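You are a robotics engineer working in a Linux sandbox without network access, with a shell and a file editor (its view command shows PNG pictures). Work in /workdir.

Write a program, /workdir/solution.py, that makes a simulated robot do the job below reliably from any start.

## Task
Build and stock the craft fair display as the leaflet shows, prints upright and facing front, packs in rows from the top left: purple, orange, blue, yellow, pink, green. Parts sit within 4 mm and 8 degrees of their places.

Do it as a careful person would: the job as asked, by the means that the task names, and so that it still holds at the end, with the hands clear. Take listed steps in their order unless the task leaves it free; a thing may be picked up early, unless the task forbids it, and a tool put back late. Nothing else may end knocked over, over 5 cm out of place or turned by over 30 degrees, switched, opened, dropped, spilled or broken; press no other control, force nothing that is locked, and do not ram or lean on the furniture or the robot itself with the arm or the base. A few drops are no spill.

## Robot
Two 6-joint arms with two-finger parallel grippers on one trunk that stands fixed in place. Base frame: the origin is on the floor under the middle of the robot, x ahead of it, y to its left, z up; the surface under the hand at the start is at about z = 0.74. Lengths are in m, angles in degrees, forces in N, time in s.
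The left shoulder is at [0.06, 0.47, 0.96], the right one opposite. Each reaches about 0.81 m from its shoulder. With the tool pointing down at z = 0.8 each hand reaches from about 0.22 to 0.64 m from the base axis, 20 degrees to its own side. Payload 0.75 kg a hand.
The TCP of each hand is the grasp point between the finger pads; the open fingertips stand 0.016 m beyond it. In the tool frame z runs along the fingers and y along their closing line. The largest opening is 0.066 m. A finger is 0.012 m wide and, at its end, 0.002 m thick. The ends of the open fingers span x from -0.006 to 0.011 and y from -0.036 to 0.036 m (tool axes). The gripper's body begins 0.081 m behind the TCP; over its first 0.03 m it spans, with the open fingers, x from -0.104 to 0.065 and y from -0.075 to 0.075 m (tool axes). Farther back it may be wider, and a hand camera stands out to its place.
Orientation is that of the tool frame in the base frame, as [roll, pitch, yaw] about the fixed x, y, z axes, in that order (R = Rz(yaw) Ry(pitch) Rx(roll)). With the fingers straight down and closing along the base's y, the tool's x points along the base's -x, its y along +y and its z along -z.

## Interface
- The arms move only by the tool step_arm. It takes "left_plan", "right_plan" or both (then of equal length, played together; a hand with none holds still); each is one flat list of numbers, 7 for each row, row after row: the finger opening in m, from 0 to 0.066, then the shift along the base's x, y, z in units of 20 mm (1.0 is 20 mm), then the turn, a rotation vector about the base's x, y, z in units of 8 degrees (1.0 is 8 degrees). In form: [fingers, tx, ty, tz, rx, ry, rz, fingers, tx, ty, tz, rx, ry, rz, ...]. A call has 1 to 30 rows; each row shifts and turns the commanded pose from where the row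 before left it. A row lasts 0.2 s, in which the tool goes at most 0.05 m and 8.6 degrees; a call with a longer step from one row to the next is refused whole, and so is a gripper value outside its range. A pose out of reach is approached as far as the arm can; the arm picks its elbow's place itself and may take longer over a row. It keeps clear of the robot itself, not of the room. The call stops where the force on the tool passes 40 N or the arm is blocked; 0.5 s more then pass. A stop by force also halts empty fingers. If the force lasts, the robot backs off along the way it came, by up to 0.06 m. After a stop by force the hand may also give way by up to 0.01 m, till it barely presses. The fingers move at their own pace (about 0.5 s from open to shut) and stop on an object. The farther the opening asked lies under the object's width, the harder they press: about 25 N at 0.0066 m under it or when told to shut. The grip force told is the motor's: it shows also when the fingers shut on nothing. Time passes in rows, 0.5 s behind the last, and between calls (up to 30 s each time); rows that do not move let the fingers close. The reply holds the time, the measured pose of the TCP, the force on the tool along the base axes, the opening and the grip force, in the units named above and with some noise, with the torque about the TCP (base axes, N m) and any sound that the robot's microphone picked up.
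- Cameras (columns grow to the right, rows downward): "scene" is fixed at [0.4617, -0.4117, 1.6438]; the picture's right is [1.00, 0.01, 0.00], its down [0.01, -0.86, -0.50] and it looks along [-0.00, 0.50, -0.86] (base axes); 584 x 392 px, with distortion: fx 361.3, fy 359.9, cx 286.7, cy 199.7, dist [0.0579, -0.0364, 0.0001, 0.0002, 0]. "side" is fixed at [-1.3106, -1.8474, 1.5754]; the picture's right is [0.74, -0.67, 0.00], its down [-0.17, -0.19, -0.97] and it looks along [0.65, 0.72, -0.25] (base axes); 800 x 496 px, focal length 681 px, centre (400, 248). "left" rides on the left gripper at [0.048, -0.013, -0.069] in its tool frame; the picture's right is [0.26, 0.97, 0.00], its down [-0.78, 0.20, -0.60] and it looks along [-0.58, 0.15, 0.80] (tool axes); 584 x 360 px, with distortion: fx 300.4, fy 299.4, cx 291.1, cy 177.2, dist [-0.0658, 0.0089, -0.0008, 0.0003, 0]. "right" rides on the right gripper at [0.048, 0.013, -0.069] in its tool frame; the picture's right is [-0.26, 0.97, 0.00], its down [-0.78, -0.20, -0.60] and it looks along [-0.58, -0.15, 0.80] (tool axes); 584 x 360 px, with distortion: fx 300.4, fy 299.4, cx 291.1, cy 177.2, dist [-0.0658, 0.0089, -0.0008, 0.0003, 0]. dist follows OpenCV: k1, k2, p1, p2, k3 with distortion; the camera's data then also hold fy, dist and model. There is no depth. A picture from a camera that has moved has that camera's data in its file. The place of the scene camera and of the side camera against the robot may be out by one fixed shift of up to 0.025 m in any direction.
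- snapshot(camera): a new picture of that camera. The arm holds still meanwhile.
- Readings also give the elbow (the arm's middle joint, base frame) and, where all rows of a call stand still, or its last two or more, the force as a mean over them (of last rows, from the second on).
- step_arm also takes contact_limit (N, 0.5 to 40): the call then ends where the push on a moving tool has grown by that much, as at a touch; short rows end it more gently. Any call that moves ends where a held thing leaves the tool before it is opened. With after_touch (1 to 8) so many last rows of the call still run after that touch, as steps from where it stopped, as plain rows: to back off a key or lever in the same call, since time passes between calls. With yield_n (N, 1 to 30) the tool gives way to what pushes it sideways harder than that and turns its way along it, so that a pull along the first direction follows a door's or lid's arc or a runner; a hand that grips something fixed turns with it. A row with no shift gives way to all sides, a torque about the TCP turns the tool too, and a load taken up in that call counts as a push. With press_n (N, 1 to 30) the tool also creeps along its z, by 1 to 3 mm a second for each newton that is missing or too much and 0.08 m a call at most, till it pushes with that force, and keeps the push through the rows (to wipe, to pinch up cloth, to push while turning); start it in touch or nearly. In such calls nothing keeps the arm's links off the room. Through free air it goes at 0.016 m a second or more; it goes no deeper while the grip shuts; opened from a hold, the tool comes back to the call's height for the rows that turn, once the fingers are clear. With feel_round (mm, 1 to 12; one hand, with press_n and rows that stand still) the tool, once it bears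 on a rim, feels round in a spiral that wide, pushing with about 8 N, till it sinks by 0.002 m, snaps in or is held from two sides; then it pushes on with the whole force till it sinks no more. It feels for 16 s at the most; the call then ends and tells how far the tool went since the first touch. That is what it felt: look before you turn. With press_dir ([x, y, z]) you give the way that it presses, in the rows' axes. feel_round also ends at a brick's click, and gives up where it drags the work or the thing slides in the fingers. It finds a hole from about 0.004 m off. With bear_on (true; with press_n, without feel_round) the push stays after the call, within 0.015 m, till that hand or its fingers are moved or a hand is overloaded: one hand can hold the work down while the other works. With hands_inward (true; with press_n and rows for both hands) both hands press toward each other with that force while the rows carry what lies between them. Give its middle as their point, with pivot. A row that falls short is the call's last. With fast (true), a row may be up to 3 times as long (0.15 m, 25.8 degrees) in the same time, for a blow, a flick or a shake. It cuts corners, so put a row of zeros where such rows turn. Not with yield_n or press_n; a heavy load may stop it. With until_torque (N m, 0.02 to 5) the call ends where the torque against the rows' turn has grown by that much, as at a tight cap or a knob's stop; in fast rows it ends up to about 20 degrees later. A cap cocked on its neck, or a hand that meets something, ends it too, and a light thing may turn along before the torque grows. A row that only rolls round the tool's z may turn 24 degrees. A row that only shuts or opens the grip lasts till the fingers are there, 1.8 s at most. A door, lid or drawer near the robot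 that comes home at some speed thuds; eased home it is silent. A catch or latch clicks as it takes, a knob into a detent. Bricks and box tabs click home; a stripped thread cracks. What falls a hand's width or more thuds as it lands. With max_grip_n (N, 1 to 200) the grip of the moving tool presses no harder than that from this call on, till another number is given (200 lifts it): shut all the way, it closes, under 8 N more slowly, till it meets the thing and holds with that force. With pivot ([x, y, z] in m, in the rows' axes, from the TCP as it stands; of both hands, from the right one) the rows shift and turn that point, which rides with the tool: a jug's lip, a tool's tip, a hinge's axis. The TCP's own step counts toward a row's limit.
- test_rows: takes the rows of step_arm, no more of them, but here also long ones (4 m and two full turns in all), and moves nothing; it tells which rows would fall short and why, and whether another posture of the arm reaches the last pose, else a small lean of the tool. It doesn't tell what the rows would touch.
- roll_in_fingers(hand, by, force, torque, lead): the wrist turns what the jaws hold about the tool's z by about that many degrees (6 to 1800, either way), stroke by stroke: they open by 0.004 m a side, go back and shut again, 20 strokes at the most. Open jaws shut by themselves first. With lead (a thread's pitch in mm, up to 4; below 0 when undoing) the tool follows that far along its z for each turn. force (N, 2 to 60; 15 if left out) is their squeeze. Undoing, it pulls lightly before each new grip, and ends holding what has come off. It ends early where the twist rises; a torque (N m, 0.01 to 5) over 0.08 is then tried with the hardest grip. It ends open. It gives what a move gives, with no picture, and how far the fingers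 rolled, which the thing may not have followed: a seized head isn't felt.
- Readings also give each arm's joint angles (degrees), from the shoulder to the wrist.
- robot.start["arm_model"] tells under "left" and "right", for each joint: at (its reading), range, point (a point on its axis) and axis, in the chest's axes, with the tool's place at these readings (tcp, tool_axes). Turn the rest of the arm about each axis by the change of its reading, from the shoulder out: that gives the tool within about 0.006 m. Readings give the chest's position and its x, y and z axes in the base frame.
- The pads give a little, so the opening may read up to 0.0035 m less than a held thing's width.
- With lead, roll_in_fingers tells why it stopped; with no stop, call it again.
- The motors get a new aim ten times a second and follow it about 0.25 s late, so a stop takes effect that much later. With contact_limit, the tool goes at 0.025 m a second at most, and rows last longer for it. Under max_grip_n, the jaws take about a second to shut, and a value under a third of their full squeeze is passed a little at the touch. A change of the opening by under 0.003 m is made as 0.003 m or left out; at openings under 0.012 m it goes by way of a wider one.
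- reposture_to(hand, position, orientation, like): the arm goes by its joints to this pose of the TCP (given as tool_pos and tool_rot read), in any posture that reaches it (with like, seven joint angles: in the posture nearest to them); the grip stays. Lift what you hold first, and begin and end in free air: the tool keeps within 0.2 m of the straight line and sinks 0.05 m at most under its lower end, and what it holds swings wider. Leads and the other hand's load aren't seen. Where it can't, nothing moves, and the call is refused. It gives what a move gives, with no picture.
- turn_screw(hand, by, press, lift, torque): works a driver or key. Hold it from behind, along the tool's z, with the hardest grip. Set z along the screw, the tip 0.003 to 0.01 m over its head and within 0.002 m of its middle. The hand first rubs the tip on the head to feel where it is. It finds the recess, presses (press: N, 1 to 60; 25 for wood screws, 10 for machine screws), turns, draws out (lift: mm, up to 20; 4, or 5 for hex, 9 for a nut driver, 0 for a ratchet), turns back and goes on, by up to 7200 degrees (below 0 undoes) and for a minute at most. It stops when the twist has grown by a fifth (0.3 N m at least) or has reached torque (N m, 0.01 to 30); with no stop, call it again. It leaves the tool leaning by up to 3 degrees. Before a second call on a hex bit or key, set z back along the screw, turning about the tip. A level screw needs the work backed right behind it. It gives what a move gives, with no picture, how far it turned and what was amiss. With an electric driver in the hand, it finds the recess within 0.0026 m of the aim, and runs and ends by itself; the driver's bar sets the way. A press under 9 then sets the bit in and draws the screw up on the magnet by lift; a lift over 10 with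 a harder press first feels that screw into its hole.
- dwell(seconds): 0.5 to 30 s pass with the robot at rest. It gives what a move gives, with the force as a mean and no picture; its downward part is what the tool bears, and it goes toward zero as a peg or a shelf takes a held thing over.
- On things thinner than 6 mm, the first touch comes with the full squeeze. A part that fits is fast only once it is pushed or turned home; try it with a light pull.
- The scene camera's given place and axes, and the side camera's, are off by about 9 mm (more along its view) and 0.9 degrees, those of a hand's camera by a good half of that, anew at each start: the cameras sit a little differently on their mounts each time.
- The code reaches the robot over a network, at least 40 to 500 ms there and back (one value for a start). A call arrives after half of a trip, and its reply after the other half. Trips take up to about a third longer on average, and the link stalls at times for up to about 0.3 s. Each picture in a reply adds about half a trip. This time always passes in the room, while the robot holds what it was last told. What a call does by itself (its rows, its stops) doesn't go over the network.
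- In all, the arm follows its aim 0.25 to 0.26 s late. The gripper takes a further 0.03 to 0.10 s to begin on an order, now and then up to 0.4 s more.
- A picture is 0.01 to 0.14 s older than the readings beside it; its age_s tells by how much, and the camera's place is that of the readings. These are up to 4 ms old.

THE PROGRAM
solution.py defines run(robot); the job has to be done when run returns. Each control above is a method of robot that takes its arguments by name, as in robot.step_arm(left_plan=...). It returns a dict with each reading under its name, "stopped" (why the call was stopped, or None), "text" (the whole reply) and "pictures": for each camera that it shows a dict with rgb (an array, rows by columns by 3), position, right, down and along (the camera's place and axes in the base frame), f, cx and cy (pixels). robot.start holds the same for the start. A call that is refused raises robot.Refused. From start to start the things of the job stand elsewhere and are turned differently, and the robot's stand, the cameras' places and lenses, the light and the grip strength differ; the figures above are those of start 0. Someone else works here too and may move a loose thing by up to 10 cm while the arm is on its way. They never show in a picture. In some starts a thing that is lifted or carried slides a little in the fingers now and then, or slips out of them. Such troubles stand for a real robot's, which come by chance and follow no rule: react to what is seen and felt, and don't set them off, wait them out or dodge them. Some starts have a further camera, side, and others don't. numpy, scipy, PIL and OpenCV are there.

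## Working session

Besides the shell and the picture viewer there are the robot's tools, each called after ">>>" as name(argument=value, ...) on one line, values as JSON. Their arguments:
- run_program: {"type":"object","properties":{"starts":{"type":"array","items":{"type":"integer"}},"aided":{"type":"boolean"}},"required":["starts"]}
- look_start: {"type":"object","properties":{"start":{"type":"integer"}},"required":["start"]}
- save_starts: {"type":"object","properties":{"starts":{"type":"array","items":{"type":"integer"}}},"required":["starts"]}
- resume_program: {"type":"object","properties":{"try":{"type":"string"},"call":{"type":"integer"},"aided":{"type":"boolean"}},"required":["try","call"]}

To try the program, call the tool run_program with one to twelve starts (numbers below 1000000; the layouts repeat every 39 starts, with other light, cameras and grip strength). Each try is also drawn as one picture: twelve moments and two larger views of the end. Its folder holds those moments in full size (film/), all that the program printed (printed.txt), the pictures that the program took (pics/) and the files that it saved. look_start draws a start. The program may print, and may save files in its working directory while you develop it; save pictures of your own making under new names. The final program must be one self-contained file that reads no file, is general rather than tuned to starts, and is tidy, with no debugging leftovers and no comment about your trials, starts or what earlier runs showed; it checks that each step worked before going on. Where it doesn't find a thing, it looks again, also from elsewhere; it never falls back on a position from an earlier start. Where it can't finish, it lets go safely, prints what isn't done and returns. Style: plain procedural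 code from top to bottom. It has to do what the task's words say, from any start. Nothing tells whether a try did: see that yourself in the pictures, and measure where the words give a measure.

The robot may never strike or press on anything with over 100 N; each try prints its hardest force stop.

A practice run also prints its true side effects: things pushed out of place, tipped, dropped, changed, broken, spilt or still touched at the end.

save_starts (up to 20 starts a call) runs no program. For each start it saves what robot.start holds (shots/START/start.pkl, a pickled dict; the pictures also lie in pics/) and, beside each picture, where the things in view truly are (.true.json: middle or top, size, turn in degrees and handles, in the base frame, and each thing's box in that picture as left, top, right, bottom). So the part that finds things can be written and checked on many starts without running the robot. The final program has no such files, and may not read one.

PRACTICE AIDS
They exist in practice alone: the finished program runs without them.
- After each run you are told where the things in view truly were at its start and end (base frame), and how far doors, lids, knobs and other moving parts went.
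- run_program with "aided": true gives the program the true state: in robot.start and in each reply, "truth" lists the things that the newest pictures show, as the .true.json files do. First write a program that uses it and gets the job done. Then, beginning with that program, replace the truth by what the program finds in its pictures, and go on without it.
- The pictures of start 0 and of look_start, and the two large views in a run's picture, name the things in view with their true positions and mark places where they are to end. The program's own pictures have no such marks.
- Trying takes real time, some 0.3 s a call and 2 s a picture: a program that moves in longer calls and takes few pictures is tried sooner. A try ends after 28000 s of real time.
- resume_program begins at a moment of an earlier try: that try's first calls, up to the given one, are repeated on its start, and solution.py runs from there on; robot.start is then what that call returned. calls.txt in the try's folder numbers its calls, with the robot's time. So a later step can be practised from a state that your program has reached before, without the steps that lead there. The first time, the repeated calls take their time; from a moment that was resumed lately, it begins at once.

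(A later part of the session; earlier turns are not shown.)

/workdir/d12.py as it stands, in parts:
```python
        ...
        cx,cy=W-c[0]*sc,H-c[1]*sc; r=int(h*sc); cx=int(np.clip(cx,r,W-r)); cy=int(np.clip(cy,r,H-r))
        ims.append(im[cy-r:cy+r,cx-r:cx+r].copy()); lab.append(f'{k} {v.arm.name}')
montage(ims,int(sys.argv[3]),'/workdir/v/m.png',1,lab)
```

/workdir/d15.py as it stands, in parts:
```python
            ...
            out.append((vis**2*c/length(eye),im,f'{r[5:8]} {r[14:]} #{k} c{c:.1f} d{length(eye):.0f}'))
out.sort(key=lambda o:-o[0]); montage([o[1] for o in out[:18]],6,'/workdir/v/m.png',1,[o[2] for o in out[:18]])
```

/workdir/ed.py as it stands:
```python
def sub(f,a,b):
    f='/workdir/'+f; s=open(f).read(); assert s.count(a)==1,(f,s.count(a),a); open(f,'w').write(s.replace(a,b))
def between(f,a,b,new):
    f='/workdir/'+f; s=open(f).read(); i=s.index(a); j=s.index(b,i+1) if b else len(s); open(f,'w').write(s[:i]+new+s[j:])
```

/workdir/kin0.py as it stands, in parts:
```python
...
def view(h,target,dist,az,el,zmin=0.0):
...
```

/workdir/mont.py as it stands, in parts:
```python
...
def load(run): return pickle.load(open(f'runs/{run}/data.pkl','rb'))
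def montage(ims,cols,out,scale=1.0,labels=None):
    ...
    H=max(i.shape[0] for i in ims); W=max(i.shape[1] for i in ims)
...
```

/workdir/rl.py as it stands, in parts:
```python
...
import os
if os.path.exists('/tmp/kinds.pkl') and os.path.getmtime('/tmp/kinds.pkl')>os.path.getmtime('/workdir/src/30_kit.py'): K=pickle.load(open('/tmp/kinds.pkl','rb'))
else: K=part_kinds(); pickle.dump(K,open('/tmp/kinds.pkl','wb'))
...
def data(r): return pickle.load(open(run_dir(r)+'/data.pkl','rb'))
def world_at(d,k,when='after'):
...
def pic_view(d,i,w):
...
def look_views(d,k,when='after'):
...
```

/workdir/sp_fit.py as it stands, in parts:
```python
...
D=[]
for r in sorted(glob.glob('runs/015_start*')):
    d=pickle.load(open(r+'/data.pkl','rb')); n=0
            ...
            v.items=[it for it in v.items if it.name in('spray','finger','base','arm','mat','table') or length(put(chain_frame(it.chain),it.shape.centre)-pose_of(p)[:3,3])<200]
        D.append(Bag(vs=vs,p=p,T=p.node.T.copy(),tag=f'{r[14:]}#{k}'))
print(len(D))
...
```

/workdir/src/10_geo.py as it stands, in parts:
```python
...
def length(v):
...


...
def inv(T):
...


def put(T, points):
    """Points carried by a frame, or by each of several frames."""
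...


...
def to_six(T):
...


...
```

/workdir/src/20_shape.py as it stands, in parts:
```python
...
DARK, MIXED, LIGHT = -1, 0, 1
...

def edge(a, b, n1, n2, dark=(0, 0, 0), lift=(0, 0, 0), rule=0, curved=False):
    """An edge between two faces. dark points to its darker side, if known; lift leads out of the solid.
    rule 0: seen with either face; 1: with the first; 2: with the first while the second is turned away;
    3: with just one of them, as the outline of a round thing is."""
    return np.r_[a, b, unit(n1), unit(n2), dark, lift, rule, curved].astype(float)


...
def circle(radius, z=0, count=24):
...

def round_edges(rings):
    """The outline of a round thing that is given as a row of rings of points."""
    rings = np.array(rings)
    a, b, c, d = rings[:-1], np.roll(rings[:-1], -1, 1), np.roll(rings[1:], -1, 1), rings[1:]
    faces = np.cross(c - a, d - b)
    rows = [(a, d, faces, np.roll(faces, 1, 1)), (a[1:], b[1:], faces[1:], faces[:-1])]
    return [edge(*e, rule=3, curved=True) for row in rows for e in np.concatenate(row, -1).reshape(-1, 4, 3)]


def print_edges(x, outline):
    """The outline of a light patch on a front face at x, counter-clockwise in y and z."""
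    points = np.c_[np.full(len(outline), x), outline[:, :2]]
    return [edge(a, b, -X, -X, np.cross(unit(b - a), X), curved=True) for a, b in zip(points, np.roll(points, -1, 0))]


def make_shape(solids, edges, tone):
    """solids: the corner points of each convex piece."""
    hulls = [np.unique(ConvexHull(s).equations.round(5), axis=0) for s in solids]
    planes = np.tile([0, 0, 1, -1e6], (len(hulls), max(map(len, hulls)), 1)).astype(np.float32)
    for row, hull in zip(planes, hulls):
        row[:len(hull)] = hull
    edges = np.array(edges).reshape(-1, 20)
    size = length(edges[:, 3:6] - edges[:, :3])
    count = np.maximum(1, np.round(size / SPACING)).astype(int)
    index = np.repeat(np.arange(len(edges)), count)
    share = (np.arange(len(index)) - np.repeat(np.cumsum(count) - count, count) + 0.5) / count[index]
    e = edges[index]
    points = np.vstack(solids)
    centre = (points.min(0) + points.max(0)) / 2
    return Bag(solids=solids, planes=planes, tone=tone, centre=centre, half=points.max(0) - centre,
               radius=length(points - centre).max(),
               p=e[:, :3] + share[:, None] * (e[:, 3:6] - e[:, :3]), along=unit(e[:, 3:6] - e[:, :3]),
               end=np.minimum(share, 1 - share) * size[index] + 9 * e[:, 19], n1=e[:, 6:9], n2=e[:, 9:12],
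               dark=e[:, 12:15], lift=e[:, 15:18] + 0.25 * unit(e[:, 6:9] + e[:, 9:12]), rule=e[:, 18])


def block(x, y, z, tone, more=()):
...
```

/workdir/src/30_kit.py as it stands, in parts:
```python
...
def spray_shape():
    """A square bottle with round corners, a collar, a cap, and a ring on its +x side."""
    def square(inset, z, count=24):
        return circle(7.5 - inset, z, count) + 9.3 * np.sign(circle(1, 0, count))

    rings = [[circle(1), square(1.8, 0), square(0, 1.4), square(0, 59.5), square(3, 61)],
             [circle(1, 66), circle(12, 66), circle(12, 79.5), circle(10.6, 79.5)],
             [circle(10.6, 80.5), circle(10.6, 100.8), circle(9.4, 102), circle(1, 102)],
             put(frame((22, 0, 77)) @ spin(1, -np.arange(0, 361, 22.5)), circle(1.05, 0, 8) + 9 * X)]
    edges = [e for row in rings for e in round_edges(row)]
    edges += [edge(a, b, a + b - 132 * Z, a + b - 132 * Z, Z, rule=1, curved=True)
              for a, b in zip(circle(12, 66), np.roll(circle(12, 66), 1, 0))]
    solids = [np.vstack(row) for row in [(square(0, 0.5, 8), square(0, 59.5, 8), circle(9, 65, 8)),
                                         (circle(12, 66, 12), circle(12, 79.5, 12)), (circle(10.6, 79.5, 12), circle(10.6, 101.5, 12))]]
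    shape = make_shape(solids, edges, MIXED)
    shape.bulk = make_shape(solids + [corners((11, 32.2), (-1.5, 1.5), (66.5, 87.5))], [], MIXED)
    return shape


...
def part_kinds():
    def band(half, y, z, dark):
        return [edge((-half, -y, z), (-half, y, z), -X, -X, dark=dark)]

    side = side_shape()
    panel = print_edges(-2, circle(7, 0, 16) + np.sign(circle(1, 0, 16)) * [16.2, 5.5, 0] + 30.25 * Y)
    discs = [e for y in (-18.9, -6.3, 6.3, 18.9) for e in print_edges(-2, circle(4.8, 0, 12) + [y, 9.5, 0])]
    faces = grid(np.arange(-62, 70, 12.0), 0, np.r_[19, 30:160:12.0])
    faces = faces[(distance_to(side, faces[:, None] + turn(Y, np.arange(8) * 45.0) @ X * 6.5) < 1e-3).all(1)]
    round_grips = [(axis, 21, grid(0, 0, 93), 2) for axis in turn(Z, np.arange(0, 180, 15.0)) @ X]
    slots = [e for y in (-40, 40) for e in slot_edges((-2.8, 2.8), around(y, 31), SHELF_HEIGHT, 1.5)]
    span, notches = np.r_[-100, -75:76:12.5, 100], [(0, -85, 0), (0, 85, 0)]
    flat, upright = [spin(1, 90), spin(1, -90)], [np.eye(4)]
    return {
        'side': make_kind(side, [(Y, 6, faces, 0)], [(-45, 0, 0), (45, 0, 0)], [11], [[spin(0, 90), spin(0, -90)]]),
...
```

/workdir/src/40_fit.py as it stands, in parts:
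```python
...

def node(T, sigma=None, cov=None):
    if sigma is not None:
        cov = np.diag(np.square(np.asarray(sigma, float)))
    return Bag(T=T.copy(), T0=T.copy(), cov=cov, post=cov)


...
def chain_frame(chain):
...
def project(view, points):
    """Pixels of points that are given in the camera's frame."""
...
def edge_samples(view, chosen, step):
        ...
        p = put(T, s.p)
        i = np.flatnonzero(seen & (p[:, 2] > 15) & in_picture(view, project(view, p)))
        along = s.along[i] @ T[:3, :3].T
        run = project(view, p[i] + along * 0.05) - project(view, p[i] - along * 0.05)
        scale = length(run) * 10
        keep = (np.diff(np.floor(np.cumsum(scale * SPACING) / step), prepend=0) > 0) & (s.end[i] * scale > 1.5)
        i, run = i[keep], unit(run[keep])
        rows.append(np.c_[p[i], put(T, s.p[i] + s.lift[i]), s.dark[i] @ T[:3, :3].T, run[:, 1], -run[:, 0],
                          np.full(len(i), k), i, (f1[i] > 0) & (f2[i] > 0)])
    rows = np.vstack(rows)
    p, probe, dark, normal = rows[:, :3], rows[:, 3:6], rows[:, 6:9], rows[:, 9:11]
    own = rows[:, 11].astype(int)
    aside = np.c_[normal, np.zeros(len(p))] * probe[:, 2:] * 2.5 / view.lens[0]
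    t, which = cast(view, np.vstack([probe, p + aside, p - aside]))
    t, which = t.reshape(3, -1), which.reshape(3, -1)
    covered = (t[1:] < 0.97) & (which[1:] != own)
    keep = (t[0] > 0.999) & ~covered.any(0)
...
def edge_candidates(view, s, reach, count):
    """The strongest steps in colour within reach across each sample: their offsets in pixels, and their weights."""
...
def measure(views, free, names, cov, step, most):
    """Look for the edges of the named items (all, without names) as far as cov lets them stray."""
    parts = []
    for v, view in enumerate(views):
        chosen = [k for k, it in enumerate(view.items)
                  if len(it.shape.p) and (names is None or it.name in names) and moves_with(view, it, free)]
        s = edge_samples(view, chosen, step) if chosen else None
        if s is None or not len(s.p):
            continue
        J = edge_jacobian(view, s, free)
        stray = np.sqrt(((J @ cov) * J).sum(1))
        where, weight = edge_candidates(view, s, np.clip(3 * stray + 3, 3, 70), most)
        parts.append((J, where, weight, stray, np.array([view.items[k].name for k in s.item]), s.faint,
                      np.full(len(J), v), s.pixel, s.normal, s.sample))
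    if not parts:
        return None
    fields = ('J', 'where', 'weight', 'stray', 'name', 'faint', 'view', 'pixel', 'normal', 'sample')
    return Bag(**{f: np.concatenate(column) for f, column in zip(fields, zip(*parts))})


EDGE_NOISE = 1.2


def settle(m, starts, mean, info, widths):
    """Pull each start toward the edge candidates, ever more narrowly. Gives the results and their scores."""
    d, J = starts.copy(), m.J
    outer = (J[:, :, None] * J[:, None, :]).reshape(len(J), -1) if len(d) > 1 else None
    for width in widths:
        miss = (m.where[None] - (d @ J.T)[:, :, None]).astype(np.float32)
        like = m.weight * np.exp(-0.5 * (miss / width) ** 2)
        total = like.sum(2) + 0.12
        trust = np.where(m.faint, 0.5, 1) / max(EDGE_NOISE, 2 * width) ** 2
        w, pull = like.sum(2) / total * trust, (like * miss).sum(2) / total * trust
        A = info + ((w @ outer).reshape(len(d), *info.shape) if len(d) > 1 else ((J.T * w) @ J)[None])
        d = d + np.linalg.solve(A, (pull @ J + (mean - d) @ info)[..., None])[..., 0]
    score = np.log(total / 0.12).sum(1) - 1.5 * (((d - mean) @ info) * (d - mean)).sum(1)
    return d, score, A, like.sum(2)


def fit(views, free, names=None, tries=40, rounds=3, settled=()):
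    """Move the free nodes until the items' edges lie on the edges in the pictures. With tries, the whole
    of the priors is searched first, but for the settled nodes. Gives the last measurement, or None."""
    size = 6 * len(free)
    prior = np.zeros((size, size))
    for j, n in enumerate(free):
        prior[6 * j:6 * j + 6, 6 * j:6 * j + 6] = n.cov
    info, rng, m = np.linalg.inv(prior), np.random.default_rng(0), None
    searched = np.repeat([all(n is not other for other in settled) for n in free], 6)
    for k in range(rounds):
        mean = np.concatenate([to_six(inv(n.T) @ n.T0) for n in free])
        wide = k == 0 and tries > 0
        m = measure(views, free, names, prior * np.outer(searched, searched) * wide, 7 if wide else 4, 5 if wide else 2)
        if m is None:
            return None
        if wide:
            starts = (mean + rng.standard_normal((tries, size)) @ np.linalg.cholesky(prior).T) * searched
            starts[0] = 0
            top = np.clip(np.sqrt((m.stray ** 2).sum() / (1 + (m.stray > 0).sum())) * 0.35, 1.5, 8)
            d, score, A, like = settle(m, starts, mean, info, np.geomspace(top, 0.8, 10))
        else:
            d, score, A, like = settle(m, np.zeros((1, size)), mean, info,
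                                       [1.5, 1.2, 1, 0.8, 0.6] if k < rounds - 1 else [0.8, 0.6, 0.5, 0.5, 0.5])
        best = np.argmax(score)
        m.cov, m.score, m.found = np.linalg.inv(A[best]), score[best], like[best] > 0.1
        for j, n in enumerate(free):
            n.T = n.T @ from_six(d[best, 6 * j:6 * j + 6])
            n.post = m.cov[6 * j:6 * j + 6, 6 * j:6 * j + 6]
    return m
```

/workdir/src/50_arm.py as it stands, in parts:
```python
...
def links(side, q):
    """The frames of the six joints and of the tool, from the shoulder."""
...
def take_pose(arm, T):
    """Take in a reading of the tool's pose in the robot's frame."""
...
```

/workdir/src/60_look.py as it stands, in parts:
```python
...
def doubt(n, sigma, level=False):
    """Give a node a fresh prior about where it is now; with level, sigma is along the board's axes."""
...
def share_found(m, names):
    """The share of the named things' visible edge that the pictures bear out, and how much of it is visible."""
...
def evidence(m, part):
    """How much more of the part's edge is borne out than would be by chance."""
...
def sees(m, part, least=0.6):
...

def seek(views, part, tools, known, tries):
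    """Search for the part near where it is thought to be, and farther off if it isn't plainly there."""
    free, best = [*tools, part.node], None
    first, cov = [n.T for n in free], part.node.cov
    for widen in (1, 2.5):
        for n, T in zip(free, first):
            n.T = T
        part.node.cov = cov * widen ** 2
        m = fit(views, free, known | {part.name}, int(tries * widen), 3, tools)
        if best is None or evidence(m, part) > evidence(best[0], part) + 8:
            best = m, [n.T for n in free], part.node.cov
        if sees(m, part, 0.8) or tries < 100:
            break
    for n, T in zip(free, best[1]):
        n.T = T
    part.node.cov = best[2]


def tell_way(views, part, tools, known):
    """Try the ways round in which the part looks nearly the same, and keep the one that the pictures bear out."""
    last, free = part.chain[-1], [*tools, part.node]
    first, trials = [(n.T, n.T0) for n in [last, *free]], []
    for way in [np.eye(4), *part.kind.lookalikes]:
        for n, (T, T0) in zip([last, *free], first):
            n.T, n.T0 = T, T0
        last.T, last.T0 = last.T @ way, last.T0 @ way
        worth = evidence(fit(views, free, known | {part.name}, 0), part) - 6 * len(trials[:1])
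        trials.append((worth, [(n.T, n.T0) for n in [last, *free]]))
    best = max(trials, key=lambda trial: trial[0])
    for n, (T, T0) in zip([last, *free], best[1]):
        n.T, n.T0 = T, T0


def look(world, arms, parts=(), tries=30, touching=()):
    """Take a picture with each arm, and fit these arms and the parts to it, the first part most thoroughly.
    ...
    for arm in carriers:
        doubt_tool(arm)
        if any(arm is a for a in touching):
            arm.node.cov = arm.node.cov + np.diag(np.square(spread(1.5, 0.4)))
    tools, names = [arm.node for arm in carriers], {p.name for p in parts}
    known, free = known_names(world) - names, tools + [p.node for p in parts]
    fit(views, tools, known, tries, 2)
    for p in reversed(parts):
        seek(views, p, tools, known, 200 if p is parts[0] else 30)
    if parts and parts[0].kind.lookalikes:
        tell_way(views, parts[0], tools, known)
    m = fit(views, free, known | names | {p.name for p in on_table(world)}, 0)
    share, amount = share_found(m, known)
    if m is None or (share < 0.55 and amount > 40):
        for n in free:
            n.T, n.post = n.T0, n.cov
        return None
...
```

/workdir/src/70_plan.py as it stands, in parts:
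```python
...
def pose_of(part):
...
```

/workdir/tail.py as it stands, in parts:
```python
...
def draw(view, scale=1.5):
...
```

```bash
cd /workdir; export OMP_NUM_THREADS=1; cat > e1.py <<'E'
exec(open('ed.py').read())
sub('src/20_shape.py','rule=0, curved=False):','rule=0, runs_on=0):')
sub('src/20_shape.py','''3: with just one of them, as the outline of a round thing is."""''','''3: with just one of them, as the outline of a round thing is. runs_on: how far a curve goes on beyond its ends."""''')
sub('src/20_shape.py','rule, curved].astype','rule, runs_on].astype')
sub('src/20_shape.py','+ 9 * e[:, 19]','+ e[:, 19]')
sub('src/20_shape.py','rule=3, curved=True)','rule=3, runs_on=9)')
sub('src/20_shape.py','def print_edges(x, outline):','def print_edges(x, outline, runs_on):')
sub('src/20_shape.py','X), curved=True)','X), runs_on=runs_on)')
sub('src/30_kit.py','rule=1, curved=True)','rule=1, runs_on=9)')
sub('src/30_kit.py','+ 30.25 * Y)','+ 30.25 * Y, 3)')
sub('src/30_kit.py','[y, 9.5, 0])]','[y, 9.5, 0], 0.7)]')
sub('src/40_fit.py','(f1[i] > 0) & (f2[i] > 0)])','(f1[i] > 0) & (f2[i] > 0) & (f1[i] != f2[i])])')
E
python e1.py; cat > rr.py <<'E'
# re-run logged looks offline with the present code: python rr.py 'runs/015*' sort [state]
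exec(open('/workdir/rl.py').read())
def relook(d,k,tries=30):
    L=d['looks'][k]; w=world_at(d,k,'before'); vs={}
    for i in L['pics']: v=pic_view(d,i,w); vs[v.arm.name]=v
    def hv(world,arm):
        v=vs[arm.name]; take_pose(arm,arm.shoulder@links(arm.side,v.q)[-1]); return v
    globals()['hand_view']=hv
    parts=[next(p for p in w.parts if p.name==n) for n in L['parts']]; arms=[w.arms[n=='right'] for n in L['arms']]
    wa=world_at(d,k); touching=[a for a,b in zip(w.arms,wa.arms) if a.part and a.name in L['arms'] and len(a.fixes)==len(b.fixes)]
    m=look(w,arms,parts,tries,touching)
    return w,wa,parts,m,list(vs.values())
if __name__=='__main__' and sys.argv[0].endswith('rr.py'):
    S=[];t0=time.process_time()
    for r in sorted(glob.glob(sys.argv[1])):
        d=pickle.load(open(r+'/data.pkl','rb')); n=0
        for k,L in enumerate(d['looks']):
            if not L['parts'] or not L['parts'][0].startswith(sys.argv[2]): continue
            st=next(p['state'] for p in pickle.loads(L['before'])['parts'] if p['name']==L['parts'][0])
            if len(sys.argv)>3 and st not in sys.argv[3]: continue
            n+=1
            if n>30: break
            w,wa,parts,m,vs=relook(d,k); p=parts[0]; old=next(q for q in wa.parts if q.name==p.name); sh=share_found(m,[p.name])
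            diff=to_six(inv(pose_of(old))@pose_of(p)); S.append(sh[0]); slip=to_six(p.node.T) if st=='held' else 0*diff
            if length(diff[:3])>1.5 or length(diff[3:])>2 or sh[0]<0.66 or np.abs(slip).max()>2.5: print(r[5:],k,p.name,st,'%.2f/%d'%sh,'new-old',diff.round(1),'slip',slip.round(1),flush=True)
    print(len(S),np.percentile(S,[0,5,25,50]),'%.0fs'%(time.process_time()-t0))
E
python -c "exec(open('rl.py').read())"; (timeout 560 python rr.py 'runs/015_start1*' pack held > /tmp/a.txt &  timeout 560 python rr.py 'runs/015_start[0234]' pack held >/tmp/b.txt; wait); cat /tmp/a.txt /tmp/b.txt
```

```text
015_start10 41 pack 4 held 0.82/392 new-old [-0.1 -0.1  0.7 -0.2  0.7  0.2] slip [ 0.2 -0.   0.3 -0.6  3.4 -0.5]
015_start10 54 pack 5 held 0.88/136 new-old [-0.  -0.4  0.7 -0.3  0.1  0. ] slip [-2.1 -0.3  2.7 -0.2  0.3 -0.1]
015_start10 55 pack 5 held 0.91/282 new-old [-0.   0.1  0.2 -0.1  0.1  0.1] slip [ 3.7 -0.1 -0.9  0.   0.9  0.3]
015_start10 56 pack 5 held 0.89/163 new-old [ 0.3  0.3  0.4  0.1 -0.3 -0. ] slip [ 3.6 -0.1 -0.7  0.1  0.6  0.2]
015_start10 59 pack 2 held 0.71/202 new-old [-0.2  0.9  1.1  1.   0.4 -0.1] slip [-3.2 -0.1 -2.  -0.1  3.   0.5]
015_start10 60 pack 2 held 0.76/136 new-old [-0.2 -0.3  0.5 -0.2  0.1 -0. ] slip [-3.7 -0.2 -1.6 -0.1  2.1  0.4]
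015_start13 39 pack 4 held 0.92/227 new-old [-1.2  0.2 -0.3  0.   1.6  0. ] slip [-2.5  0.1  1.1 -0.4 -0.  -0.2]
015_start13 50 pack 6 held 0.88/303 new-old [-0.  -0.1 -0.1 -0.3 -0.   0. ] slip [ 2.9  0.1 -0.5  0.2  0.   0.4]
015_start13 60 pack 5 held 0.88/195 new-old [-0.3  0.   1.7 -0.1  0.1  0. ] slip [ 0.8 -0.4 -0.1 -0.8 -0.1 -0.5]
015_start14 36 pack 1 held 0.93/401 new-old [-0.1 -0.2  0.1 -0.2  0.2 -0.1] slip [-4.1 -0.1 -0.3  0.2 -2.3  0. ]
015_start14 37 pack 1 held 0.93/232 new-old [ 1.  -0.2  0.1 -0.3 -1.1 -0.4] slip [-4.4 -0.1  0.   0.1 -2.8  0.1]
015_start14 46 pack 6 held 0.96/297 new-old [ 0.2  0.   0.1 -0.1  0.2  0. ] slip [ 1.4 -0.4 -2.7 -0.1 -0.6  0.1]
015_start14 47 pack 6 held 0.93/207 new-old [-0.1 -0.1  1.1 -0.5  0.4  0. ] slip [ 1.9 -0.4 -2.9 -0.3 -0.9 -0.1]
015_start16 45 pack 1 held 0.71/348 new-old [ 3.2 -0.3  0.4 -0.5 -3.1  0.3] slip [ 0.1 -0.1  0.7  0.4  2.5  0.2]
015_start16 46 pack 1 held 0.78/324 new-old [ 2.7  0.4  0.6  0.2 -4.  -0.1] slip [ 0.1  0.  -0.2  0.1  0.7  0.2]
015_start16 47 pack 1 held 0.84/339 new-old [ 5.6 -0.2  0.8 -0.6 -6.2  1.1] slip [ 0.2 -0.1 -0.5 -0.1  0.1  0.3]
015_start16 48 pack 1 held 0.84/329 new-old [ 3.8  1.9  0.2  0.8 -4.2 -0.6] slip [ 0.1  0.  -0.4 -0.  -0.1  0.3]
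015_start16 49 pack 1 held 0.81/340 new-old [ 2.1  0.9  0.4  0.6 -3.  -0.6] slip [ 0.2 -0.  -0.4 -0.1 -0.2  0.3]
015_start16 50 pack 1 held 0.66/323 new-old [ 2.2  1.5  0.   0.8 -2.1 -0.4] slip [ 0.1 -0.1  0.5 -0.3  1.9  0.3]
015_start16 51 pack 1 held 0.69/345 new-old [ 0.9  1.4  0.4  1.5 -0.5 -1.6] slip [ 0.1 -0.   0.7 -0.5  3.  -0. ]
015_start16 52 pack 1 held 0.68/327 new-old [ 0.3  1.4  0.   1.6 -0.3 -2. ] slip [ 0.1 -0.   0.7 -0.3  3.4 -0.1]
015_start16 53 pack 1 held 0.79/350 new-old [ 2.9  1.1 -0.1  0.9 -4.5 -1.2] slip [ 0.2 -0.  -0.4 -0.   0.5  0.2]
015_start16 54 pack 1 held 0.69/332 new-old [ 2.4  2.1  0.2  2.  -2.1 -1.7] slip [ 0.1 -0.2  0.4 -0.7  2.   0.3]
015_start16 55 pack 1 held 0.81/335 new-old [ 9.  -1.4  2.3 -1.5 -8.6  2. ] slip [ 0.2 -0.  -0.4  0.1  0.6  0.2]
015_start16 57 pack 1 held 0.83/326 new-old [ 2.7  1.1  0.3  1.  -3.9 -0.9] slip [ 0.1 -0.  -0.3 -0.3  0.2  0.2]
015_start16 58 pack 1 held 0.70/332 new-old [ 3.3  2.5  0.3  2.2 -2.6 -2. ] slip [ 0.1 -0.1  0.4 -0.6  2.2  0.2]
015_start16 59 pack 1 held 0.65/333 new-old [ 0.8  1.3  0.5  1.5 -0.4 -1.7] slip [ 0.   0.   0.9 -0.6  3.5 -0.2]
015_start16 60 pack 1 held 0.71/332 new-old [ 3.9  3.1  0.6  2.5 -2.6 -2.9] slip [ 0.1 -0.1  0.7 -0.3  2.9  0.1]
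015_start16 61 pack 1 held 0.65/328 new-old [ 1.   0.8  0.3  0.6 -0.7 -0.7] slip [ 3.2  0.5  1.3 -2.2  5.1 -1.4]
015_start16 62 pack 1 held 0.68/304 new-old [ 0.4  0.7  0.2  0.6 -0.  -0.6] slip [ 3.1  0.5  1.3 -2.2  4.5 -1.4]
015_start16 63 pack 1 held 0.66/313 new-old [ 0.4  0.8  0.2  0.7 -0.2 -0.8] slip [ 3.2  0.4  1.2 -2.2  4.6 -1.4]
015_start16 64 pack 1 held 0.70/295 new-old [-2.6  0.7 -0.3  1.7  0.9 -2.7] slip [ 3.5  0.   0.6 -0.3  4.6 -0.5]
015_start16 65 pack 1 held 0.69/313 new-old [-0.   0.5  0.3  0.4  0.3 -0.4] slip [ 3.2  0.4  1.1 -2.1  4.5 -1.3]
015_start16 66 pack 1 held 0.70/301 new-old [ 1.6  1.6  0.4  1.  -0.7 -1.2] slip [ 3.1  0.5  1.4 -2.2  4.5 -1.4]
015_start16 67 pack 1 held 0.67/312 new-old [ 0.6  1.   0.3  0.8 -0.2 -0.9] slip [ 3.2  0.5  1.2 -2.3  4.5 -1.4]
015_start16 68 pack 1 held 0.67/303 new-old [-1.4  1.3 -0.1  1.9  0.3 -3.1] slip [ 3.4  0.   0.7 -0.3  4.6 -0.5]
015_start16 69 pack 1 held 0.75/285 new-old [-0.5  0.1  0.1  0.   0.5 -0. ] slip [ 3.5  0.   0.6  0.   3.6 -0.2]
015_start16 75 pack 1 held 0.68/351 new-old [ 1.1  0.   0.3 -0.3 -0.8  0.4] slip [ 0.5 -0.1 -0.1 -0.   3.2 -0.1]
77 [0.65 0.67 0.74 0.85] 79s
015_start0 88 pack 2 held 0.81/197 new-old [-0.1  0.3  0.   0.3  0.1 -0.1] slip [-2.9 -0.2  0.4 -0.1  2.   0.1]
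015_start0 89 pack 2 held 0.92/139 new-old [-0.2  0.3  0.3  0.4  0.1 -0. ] slip [-2.8 -0.2  0.5 -0.1  2.5  0.4]
015_start2 40 pack 1 held 0.72/447 new-old [ 0.  -0.1  0.5 -0.3  0.8  0.6] slip [-3.2  0.  -0.7  0.2  2.4 -1.7]
015_start2 41 pack 1 held 0.80/284 new-old [-0.3 -0.   0.2 -0.1  0.5  0.1] slip [-2.6  0.1 -1.   1.7  0.2 -0.6]
015_start2 53 pack 3 held 0.65/309 new-old [ 1.4 -0.8  1.9 -1.1 -1.9 -0.3] slip [ 0.3  0.   0.4 -0.1 -0.9  0. ]
015_start3 40 pack 1 held 0.96/399 new-old [-0.1 -0.1  0.  -0.1  0.1  0. ] slip [-4.9  0.  -1.6  0.   1.2 -0. ]
015_start3 41 pack 1 held 0.91/244 new-old [ 0.1 -0.1  0.1 -0.2 -0.1 -0.1] slip [-5.  -0.  -1.4  0.   0.8  0. ]
015_start3 44 pack 4 held 0.95/324 new-old [ 0.4  0.1  0.1  0.1 -0.3  0.3] slip [-4.4  0.   4.3  0.2 -2.2 -0.2]
015_start3 45 pack 4 held 0.93/215 new-old [-0.9 -0.1 -0.2 -0.2  1.1 -0.1] slip [-4.3 -0.   4.1  0.1 -2.  -0.2]
015_start3 48 pack 6 held 0.90/124 new-old [ 0. -0. -0. -0. -0.  0.] slip [-1.6  0.2  1.  -0.1 -5.1 -0. ]
015_start3 58 pack 5 held 0.91/289 new-old [ 0.1 -0.  -0.2  0.  -0.1  0. ] slip [ 2.7 -0.2 -1.6 -0.1 -1.3 -0. ]
015_start3 62 pack 2 held 0.97/267 new-old [-0.3 -0.1  0.1 -0.2  0.3  0. ] slip [-1.   0.3 -2.7 -0.2 -0.7 -0.3]
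015_start3 63 pack 2 held 0.95/191 new-old [-0.1  0.1  0.3  0.3  0.2 -0. ] slip [-1.1  0.2 -2.6  0.1 -0.5  0. ]
61 [0.65 0.74 0.88 0.92] 63s
```

```bash
cd /workdir; export OMP_NUM_THREADS=1; cat > e1.py <<'E'
exec(open('ed.py').read())
sub('src/40_fit.py','''def fit(views, free, names=None, tries=40, rounds=3, settled=()):
    """Move the free nodes until the items' edges lie on the edges in the pictures. With tries, the whole
    of the priors is searched first, but for the settled nodes. Gives the last measurement, or None."""''','''def fit(views, free, names=None, tries=40, rounds=3, settled=(), reach=1):
    """Move the free nodes until the items' edges lie on the edges in the pictures. With tries, reach times
    their priors is searched first, but for the settled nodes. Gives the last measurement, or None."""''')
sub('src/40_fit.py','searched = np.repeat(','searched = reach * np.repeat(')
sub('src/40_fit.py','starts = (mean + rng.standard_normal((tries, size)) @ np.linalg.cholesky(prior).T) * searched','starts = rng.standard_normal((tries, size)) @ np.linalg.cholesky(prior).T * searched')
sub('src/40_fit.py','np.geomspace(top, 0.8, 10))','np.geomspace(np.resize([top, top, 0.5 * top + 0.4], tries), 0.8, 10))')
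sub('src/40_fit.py','''        miss = (m.where[None] - (d @ J.T)[:, :, None]).astype(np.float32)
        like = m.weight * np.exp(-0.5 * (miss / width) ** 2)''','''        width = np.reshape(width, (-1, 1)).astype(np.float32)
        miss = (m.where[None] - (d @ J.T)[:, :, None]).astype(np.float32)
        like = m.weight * np.exp(-0.5 * (miss / width[..., None]) ** 2)''')
sub('src/40_fit.py','max(EDGE_NOISE, 2 * width)','np.maximum(EDGE_NOISE, 2 * width)')
between('src/60_look.py','def seek(','def tell_way','''def seek(views, part, tools, known, reaches):
    """Search for the part near where it is thought to be, and farther off if it isn't plainly there."""
    free, best = [*tools, part.node], None
    for reach in reaches:
        m = fit(views, free, known | {part.name}, int(40 + 160 * reach), 3, tools, reach)
        if best is None or evidence(m, part) > evidence(best[0], part) + 3 * reach:
            best = m, [n.T for n in free]
        for n, T in zip(free, best[1]):
            n.T = T
        if sees(best[0], part, 0.88 if reach < 1 else 0.8):
            return


''')
sub('src/60_look.py','seek(views, p, tools, known, 200 if p is parts[0] else 30)','seek(views, p, tools, known, (0.25, 1, 0.4, 2.5, 0.5) if p is parts[0] else (0.8,))')
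E
python e1.py; (timeout 560 python rr.py 'runs/015_start16' pack held > /tmp/a.txt &  timeout 560 python rr.py 'runs/015_start[02]' pack held >/tmp/b.txt; wait); cat /tmp/a.txt /tmp/b.txt
```

```text
015_start16 45 pack 1 held 0.71/348 new-old [ 3.2 -0.3  0.4 -0.5 -3.1  0.3] slip [ 0.1 -0.1  0.7  0.3  2.6  0.2]
015_start16 46 pack 1 held 0.78/324 new-old [ 2.7  0.4  0.6  0.2 -4.  -0.1] slip [ 0.1  0.  -0.2  0.1  0.7  0.2]
015_start16 47 pack 1 held 0.84/339 new-old [ 5.6 -0.2  0.8 -0.6 -6.2  1.1] slip [ 0.2 -0.1 -0.5 -0.1  0.1  0.3]
015_start16 48 pack 1 held 0.84/329 new-old [ 3.8  1.9  0.2  0.8 -4.2 -0.6] slip [ 0.1  0.  -0.4 -0.  -0.1  0.3]
015_start16 49 pack 1 held 0.81/340 new-old [ 2.1  0.9  0.4  0.6 -3.  -0.6] slip [ 0.2 -0.  -0.4 -0.1 -0.2  0.3]
015_start16 50 pack 1 held 0.67/323 new-old [ 2.3  1.5  0.   0.9 -2.2 -0.4] slip [ 0.1 -0.1  0.4 -0.3  1.7  0.3]
015_start16 51 pack 1 held 0.68/345 new-old [ 0.9  1.4  0.4  1.5 -0.5 -1.6] slip [ 0.1 -0.   0.7 -0.5  3.  -0. ]
015_start16 52 pack 1 held 0.67/327 new-old [ 0.3  1.4  0.   1.6 -0.3 -2. ] slip [ 0.1 -0.   0.7 -0.3  3.4 -0.1]
015_start16 53 pack 1 held 0.79/350 new-old [ 2.9  1.1 -0.1  0.9 -4.5 -1.2] slip [ 0.2 -0.  -0.4 -0.   0.5  0.2]
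015_start16 54 pack 1 held 0.81/326 new-old [ 4.   2.5  0.3  2.1 -4.4 -2.6] slip [ 0.2 -0.  -0.5  0.  -0.2  0.3]
015_start16 55 pack 1 held 0.80/335 new-old [ 9.  -1.4  2.3 -1.5 -8.6  2. ] slip [ 0.2 -0.  -0.4  0.1  0.6  0.2]
015_start16 57 pack 1 held 0.83/326 new-old [ 2.7  1.1  0.3  1.  -3.9 -0.9] slip [ 0.1 -0.  -0.3 -0.3  0.2  0.2]
015_start16 58 pack 1 held 0.68/330 new-old [ 3.4  2.5  0.4  2.2 -3.  -2. ] slip [ 0.  -0.1  0.2 -0.7  1.7  0.2]
015_start16 59 pack 1 held 0.75/331 new-old [ 2.9  1.7  0.6  1.8 -3.6 -2. ] slip [ 0.1  0.  -0.3 -0.3  0.2  0.2]
015_start16 60 pack 1 held 0.71/332 new-old [ 3.9  3.1  0.6  2.5 -2.5 -2.8] slip [ 0.1 -0.1  0.7 -0.3  2.9  0.1]
015_start16 61 pack 1 held 0.75/324 new-old [ 4.5  2.   0.5  2.1 -5.3 -2.7] slip [ 3.6  0.  -0.7 -0.3  0.5  0.1]
015_start16 62 pack 1 held 0.69/303 new-old [ 0.4  0.7  0.2  0.6 -0.  -0.6] slip [ 3.1  0.5  1.3 -2.2  4.5 -1.4]
015_start16 63 pack 1 held 0.66/313 new-old [ 0.4  0.8  0.2  0.7 -0.2 -0.8] slip [ 3.2  0.4  1.2 -2.2  4.6 -1.3]
015_start16 64 pack 1 held 0.70/305 new-old [-3.8 -0.2 -0.1  0.9  1.7 -1.5] slip [ 3.3  0.3  0.9 -1.6  5.  -1.2]
015_start16 65 pack 1 held 0.69/313 new-old [-0.   0.5  0.3  0.4  0.4 -0.4] slip [ 3.2  0.4  1.1 -2.1  4.5 -1.4]
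015_start16 66 pack 1 held 0.69/300 new-old [ 1.1  1.6  0.3  1.1 -0.5 -1.5] slip [ 3.2  0.5  1.2 -1.9  4.6 -1.3]
015_start16 67 pack 1 held 0.67/312 new-old [ 0.6  1.   0.3  0.8 -0.3 -0.9] slip [ 3.2  0.5  1.2 -2.3  4.5 -1.4]
015_start16 68 pack 1 held 0.72/303 new-old [-4.  -0.7 -0.6  0.6  1.6 -1.3] slip [ 3.4  0.3  0.9 -1.7  5.2 -1.3]
015_start16 69 pack 1 held 0.75/285 new-old [-0.5  0.1  0.1  0.1  0.5 -0.1] slip [ 3.5  0.   0.6  0.   3.6 -0.2]
015_start16 75 pack 1 held 0.68/351 new-old [ 1.1  0.   0.3 -0.3 -0.8  0.4] slip [ 0.5 -0.1 -0.1 -0.   3.2 -0.1]
30 [0.66 0.67 0.69 0.75] 39s
015_start0 88 pack 2 held 0.81/197 new-old [-0.1  0.2  0.   0.2  0.1 -0.1] slip [-2.9 -0.2  0.4 -0.1  1.9  0.1]
015_start0 89 pack 2 held 0.92/139 new-old [-0.2  0.3  0.3  0.4  0.1 -0. ] slip [-2.8 -0.2  0.5 -0.1  2.5  0.5]
015_start2 40 pack 1 held 0.73/445 new-old [ 0.  -0.   0.5 -0.3  0.8  0.6] slip [-3.2  0.  -0.7  0.2  2.4 -1.7]
015_start2 41 pack 1 held 0.80/285 new-old [-0.3 -0.   0.2 -0.1  0.5  0.1] slip [-2.6  0.1 -1.   1.7  0.2 -0.6]
015_start2 53 pack 3 held 0.65/310 new-old [ 1.4 -0.8  1.8 -1.1 -1.9 -0.3] slip [ 0.3  0.   0.5 -0.1 -0.9  0. ]
31 [0.65 0.71 0.81 0.88] 35s
```

```bash
cd /workdir; export OMP_NUM_THREADS=1; cat > d16.py <<'E'
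# refit looks and show crops: python d16.py RUN '[looks]' cols scale half
exec(open('rr.py').read())
d=data(sys.argv[1]); ims=[];lab=[]; sc=float(sys.argv[4]); h=int(sys.argv[5])
for k in eval(sys.argv[2]):
    w,wa,parts,m,vs=relook(d,k); p=parts[0]
    for v in vs:
        c=project(v,put(inv(chain_frame(v.chain))@pose_of(p),p.kind.shape.centre)); im=draw(v,sc); H,W=im.shape[:2]
        cx,cy=W-c[0]*sc,H-c[1]*sc; r=int(h*sc); cx=int(np.clip(cx,r,W-r)); cy=int(np.clip(cy,r,H-r))
        ims.append(im[cy-r:cy+r,cx-r:cx+r].copy()); lab.append(f'{k} {v.arm.name}')
montage(ims,int(sys.argv[3]),'/workdir/v/m.png',1,lab)
E
python d16.py 015_start16 '[45,62]' 2 2.2 180; tail -2 runs/015_start16/log.txt
```

```text
 956.7 left errors [-0.25 -0.09 -2.08  0.06 -0.11  0.   -0.5  -0.73  1.06  4.3  -0.62 -0.44  0.    0.51 -0.2  -1.41 -0.15  0.  ] mount [ 0.88  0.64 -7.67  0.59 -0.26  0.11] board [486.02  47.64 745.98   0.08   0.42  -0.73]
 956.7 right errors [-0.91 -0.19  0.35 -0.01  0.01  0.    0.3  -0.06 -0.24 -2.76 -0.52  0.24  0.    0.06 -0.05  0.2  -0.14  0.  ] mount [ 2.17  3.    5.75  0.07 -0.14  0.35] board [503.68  50.26 750.4    0.18  -0.09  -0.52]
```

View /workdir/v/m.png

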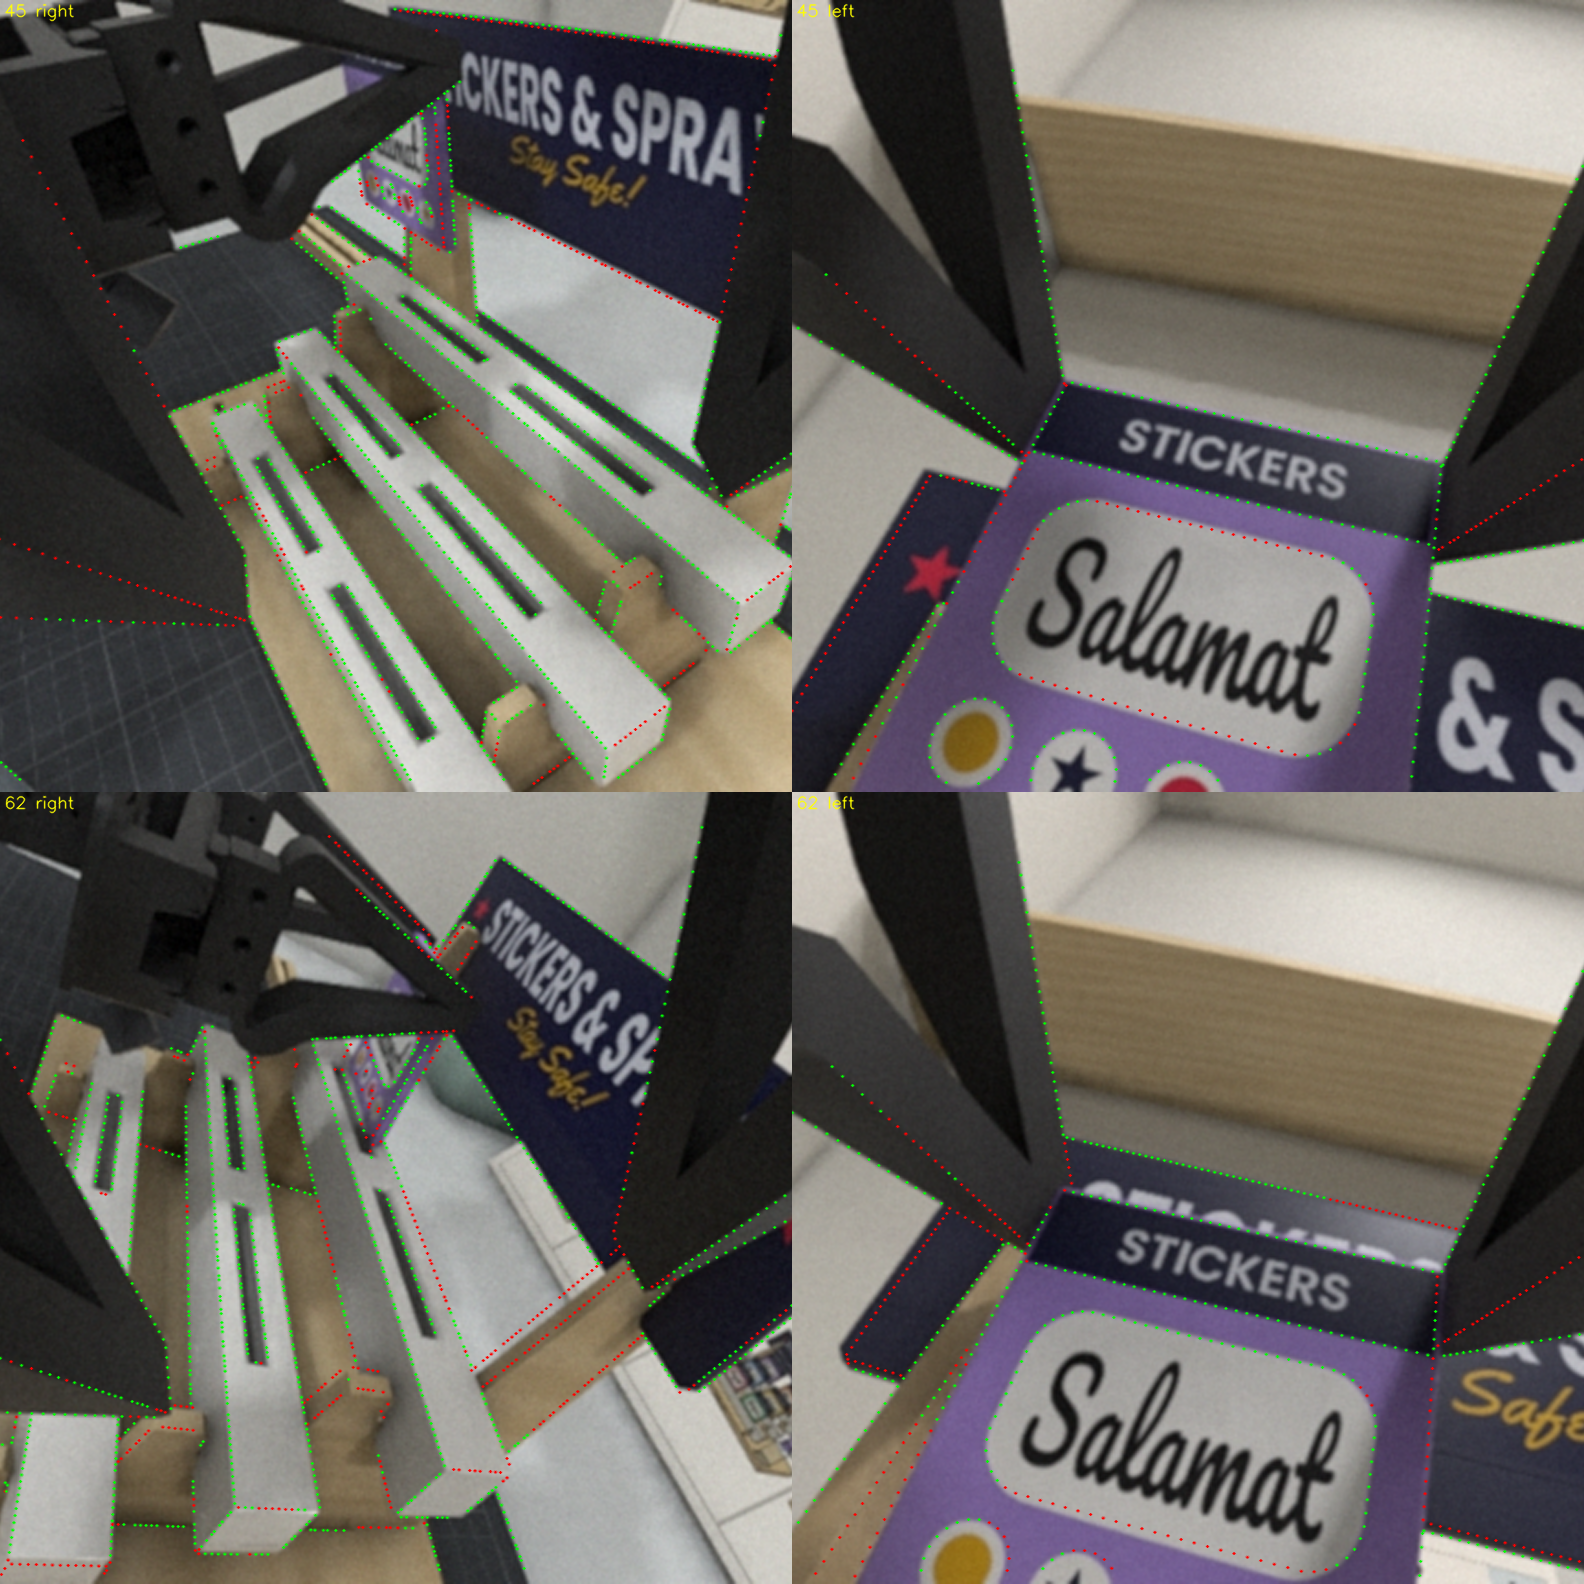

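```bash
cd /workdir; export OMP_NUM_THREADS=1; cat > e1.py <<'E'
exec(open('ed.py').read())
sub('src/40_fit.py','''        where, weight = edge_candidates(view, s, np.clip(3 * stray + 3, 3, 70), most)
        parts.append((J, where, weight, stray, np.array([view.items[k].name for k in s.item]), s.faint,
                      np.full(len(J), v), s.pixel, s.normal, s.sample))''','''        play = SHAPE_ERROR * view.lens[0] / s.p[:, 2]
        where, weight = edge_candidates(view, s, np.clip(3 * stray + 2.5 + 2 * play, 3, 70), most)
        parts.append((J, where, weight, stray, play, np.array([view.items[k].name for k in s.item]), s.faint,
                      np.full(len(J), v), s.pixel, s.normal, s.sample))''')
sub('src/40_fit.py',"'stray', 'name'","'stray', 'play', 'name'")
sub('src/40_fit.py','''EDGE_NOISE = 1.2


''','')
sub('src/40_fit.py','def node(T,','''EDGE_NOISE, SHAPE_ERROR = 1.2, 0.22


def node(T,''')
sub('src/40_fit.py','width = np.reshape(width, (-1, 1)).astype(np.float32)','width = np.hypot(np.reshape(width, (-1, 1)), m.play).astype(np.float32)')
sub('src/40_fit.py','[0.8, 0.6, 0.5, 0.5, 0.5]','[0.8, 0.6, 0.45, 0.45, 0.45]')
E
python e1.py; cat > pk_fit.py <<'E'
exec(open('rl.py').read())
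P0=dict(t=2,w=29.8,h=62,b=48,py=23.2,p0=17.75,p1=42.75,r=7,dz=9.5,y1=6.3,y2=18.9,dr=4.8)
def mk(p):
    p=Bag(**p)
    panel = print_edges(-p.t, circle(p.r, 0, 16) + np.sign(circle(1, 0, 16)) * [p.py-p.r, (p.p1-p.p0)/2-p.r, 0] + (p.p0+p.p1)/2 * Y, 3)
    discs = [e for y in (-p.y2, -p.y1, p.y1, p.y2) for e in print_edges(-p.t, circle(p.dr, 0, 12) + [y, p.dz, 0], 0.7)]
    return block((-p.t,p.t),(-p.w,p.w),(0,p.h),MIXED,[edge((-p.t,-p.w,p.b),(-p.t,p.w,p.b),-X,-X,dark=Z)]+panel+discs)
D=[]
for r in sorted(glob.glob('runs/015_start*')):
    if r.endswith('16'): continue
    d=pickle.load(open(r+'/data.pkl','rb')); n=0
    for k,L in enumerate(d['looks']):
        if not L['parts'] or not L['parts'][0].startswith('pack') or k%4: continue
        w,vs=look_views(d,k); p=next(p for p in w.parts if p.name==L['parts'][0]); n+=1
        if p.state!='held': continue
        for v in vs: v.items=[it for it in v.items if it.name in(p.name,'finger','base','arm','mat','table') or length(put(chain_frame(it.chain),it.shape.centre)-pose_of(p)[:3,3])<120]
        D.append(Bag(vs=vs,p=p,T=p.node.T.copy(),tag=f'{r[14:]}#{k}'))
print(len(D))
def score(p,keep=False,tries=0):
    s=mk(p); tot=0;cnt=0
    for e in D:
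        for v in e.vs:
            for it in v.items:
                if it.name==e.p.name: it.shape=s
        e.p.node.T=e.T; doubt(e.p.node,[2,2,2,2,2,2]); m=fit(e.vs,[e.p.node],{e.p.name},tries,3 if keep else 2)
        if m is None: continue
        if keep: e.T=e.p.node.T; e.share=m.found.mean()
        tot+=m.score; cnt+=len(m.J)
    return tot-1.5*cnt if not keep else (tot,cnt,np.mean([e.share for e in D]))
p=dict(P0); print(score(p,True,60),flush=True)
for step in (0.3,0.2,0.1):
    best=score(p)
    for k in p:
        for sg in (1,-1):
            ok=False
            while True:
                q=dict(p); q[k]=round(p[k]+sg*step,2); sc=score(q)
                if sc>best+3: best,p,ok=sc,q,True
                else: break
            if ok: break
    print(step,round(best),p,score(p,True,40),flush=True)
E
timeout 570 python pk_fit.py
```

```text
31
(np.float64(16513.615266596706), 10085, np.float64(0.89533278860116))
0.3 1815 {'t': 2, 'w': 29.8, 'h': 61.1, 'b': 47.7, 'py': 22.9, 'p0': 17.45, 'p1': 42.75, 'r': 7.3, 'dz': 9.5, 'y1': 6.3, 'y2': 19.2, 'dr': 4.8} (np.float64(17072.737744590147), 10155, np.float64(0.9062746276837229))
0.2 2048 {'t': 2, 'w': 29.8, 'h': 60.9, 'b': 47.7, 'py': 23.1, 'p0': 17.45, 'p1': 42.75, 'r': 7.7, 'dz': 9.5, 'y1': 6.3, 'y2': 19.0, 'dr': 4.8} (np.float64(17279.583532413166), 10156, np.float64(0.9035617684513139))
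0.1 2114 {'t': 2, 'w': 29.7, 'h': 60.8, 'b': 47.6, 'py': 23.1, 'p0': 17.35, 'p1': 42.75, 'r': 7.7, 'dz': 9.5, 'y1': 6.3, 'y2': 19.1, 'dr': 4.8} (np.float64(17343.826451365407), 10164, np.float64(0.9025614684744745))
```

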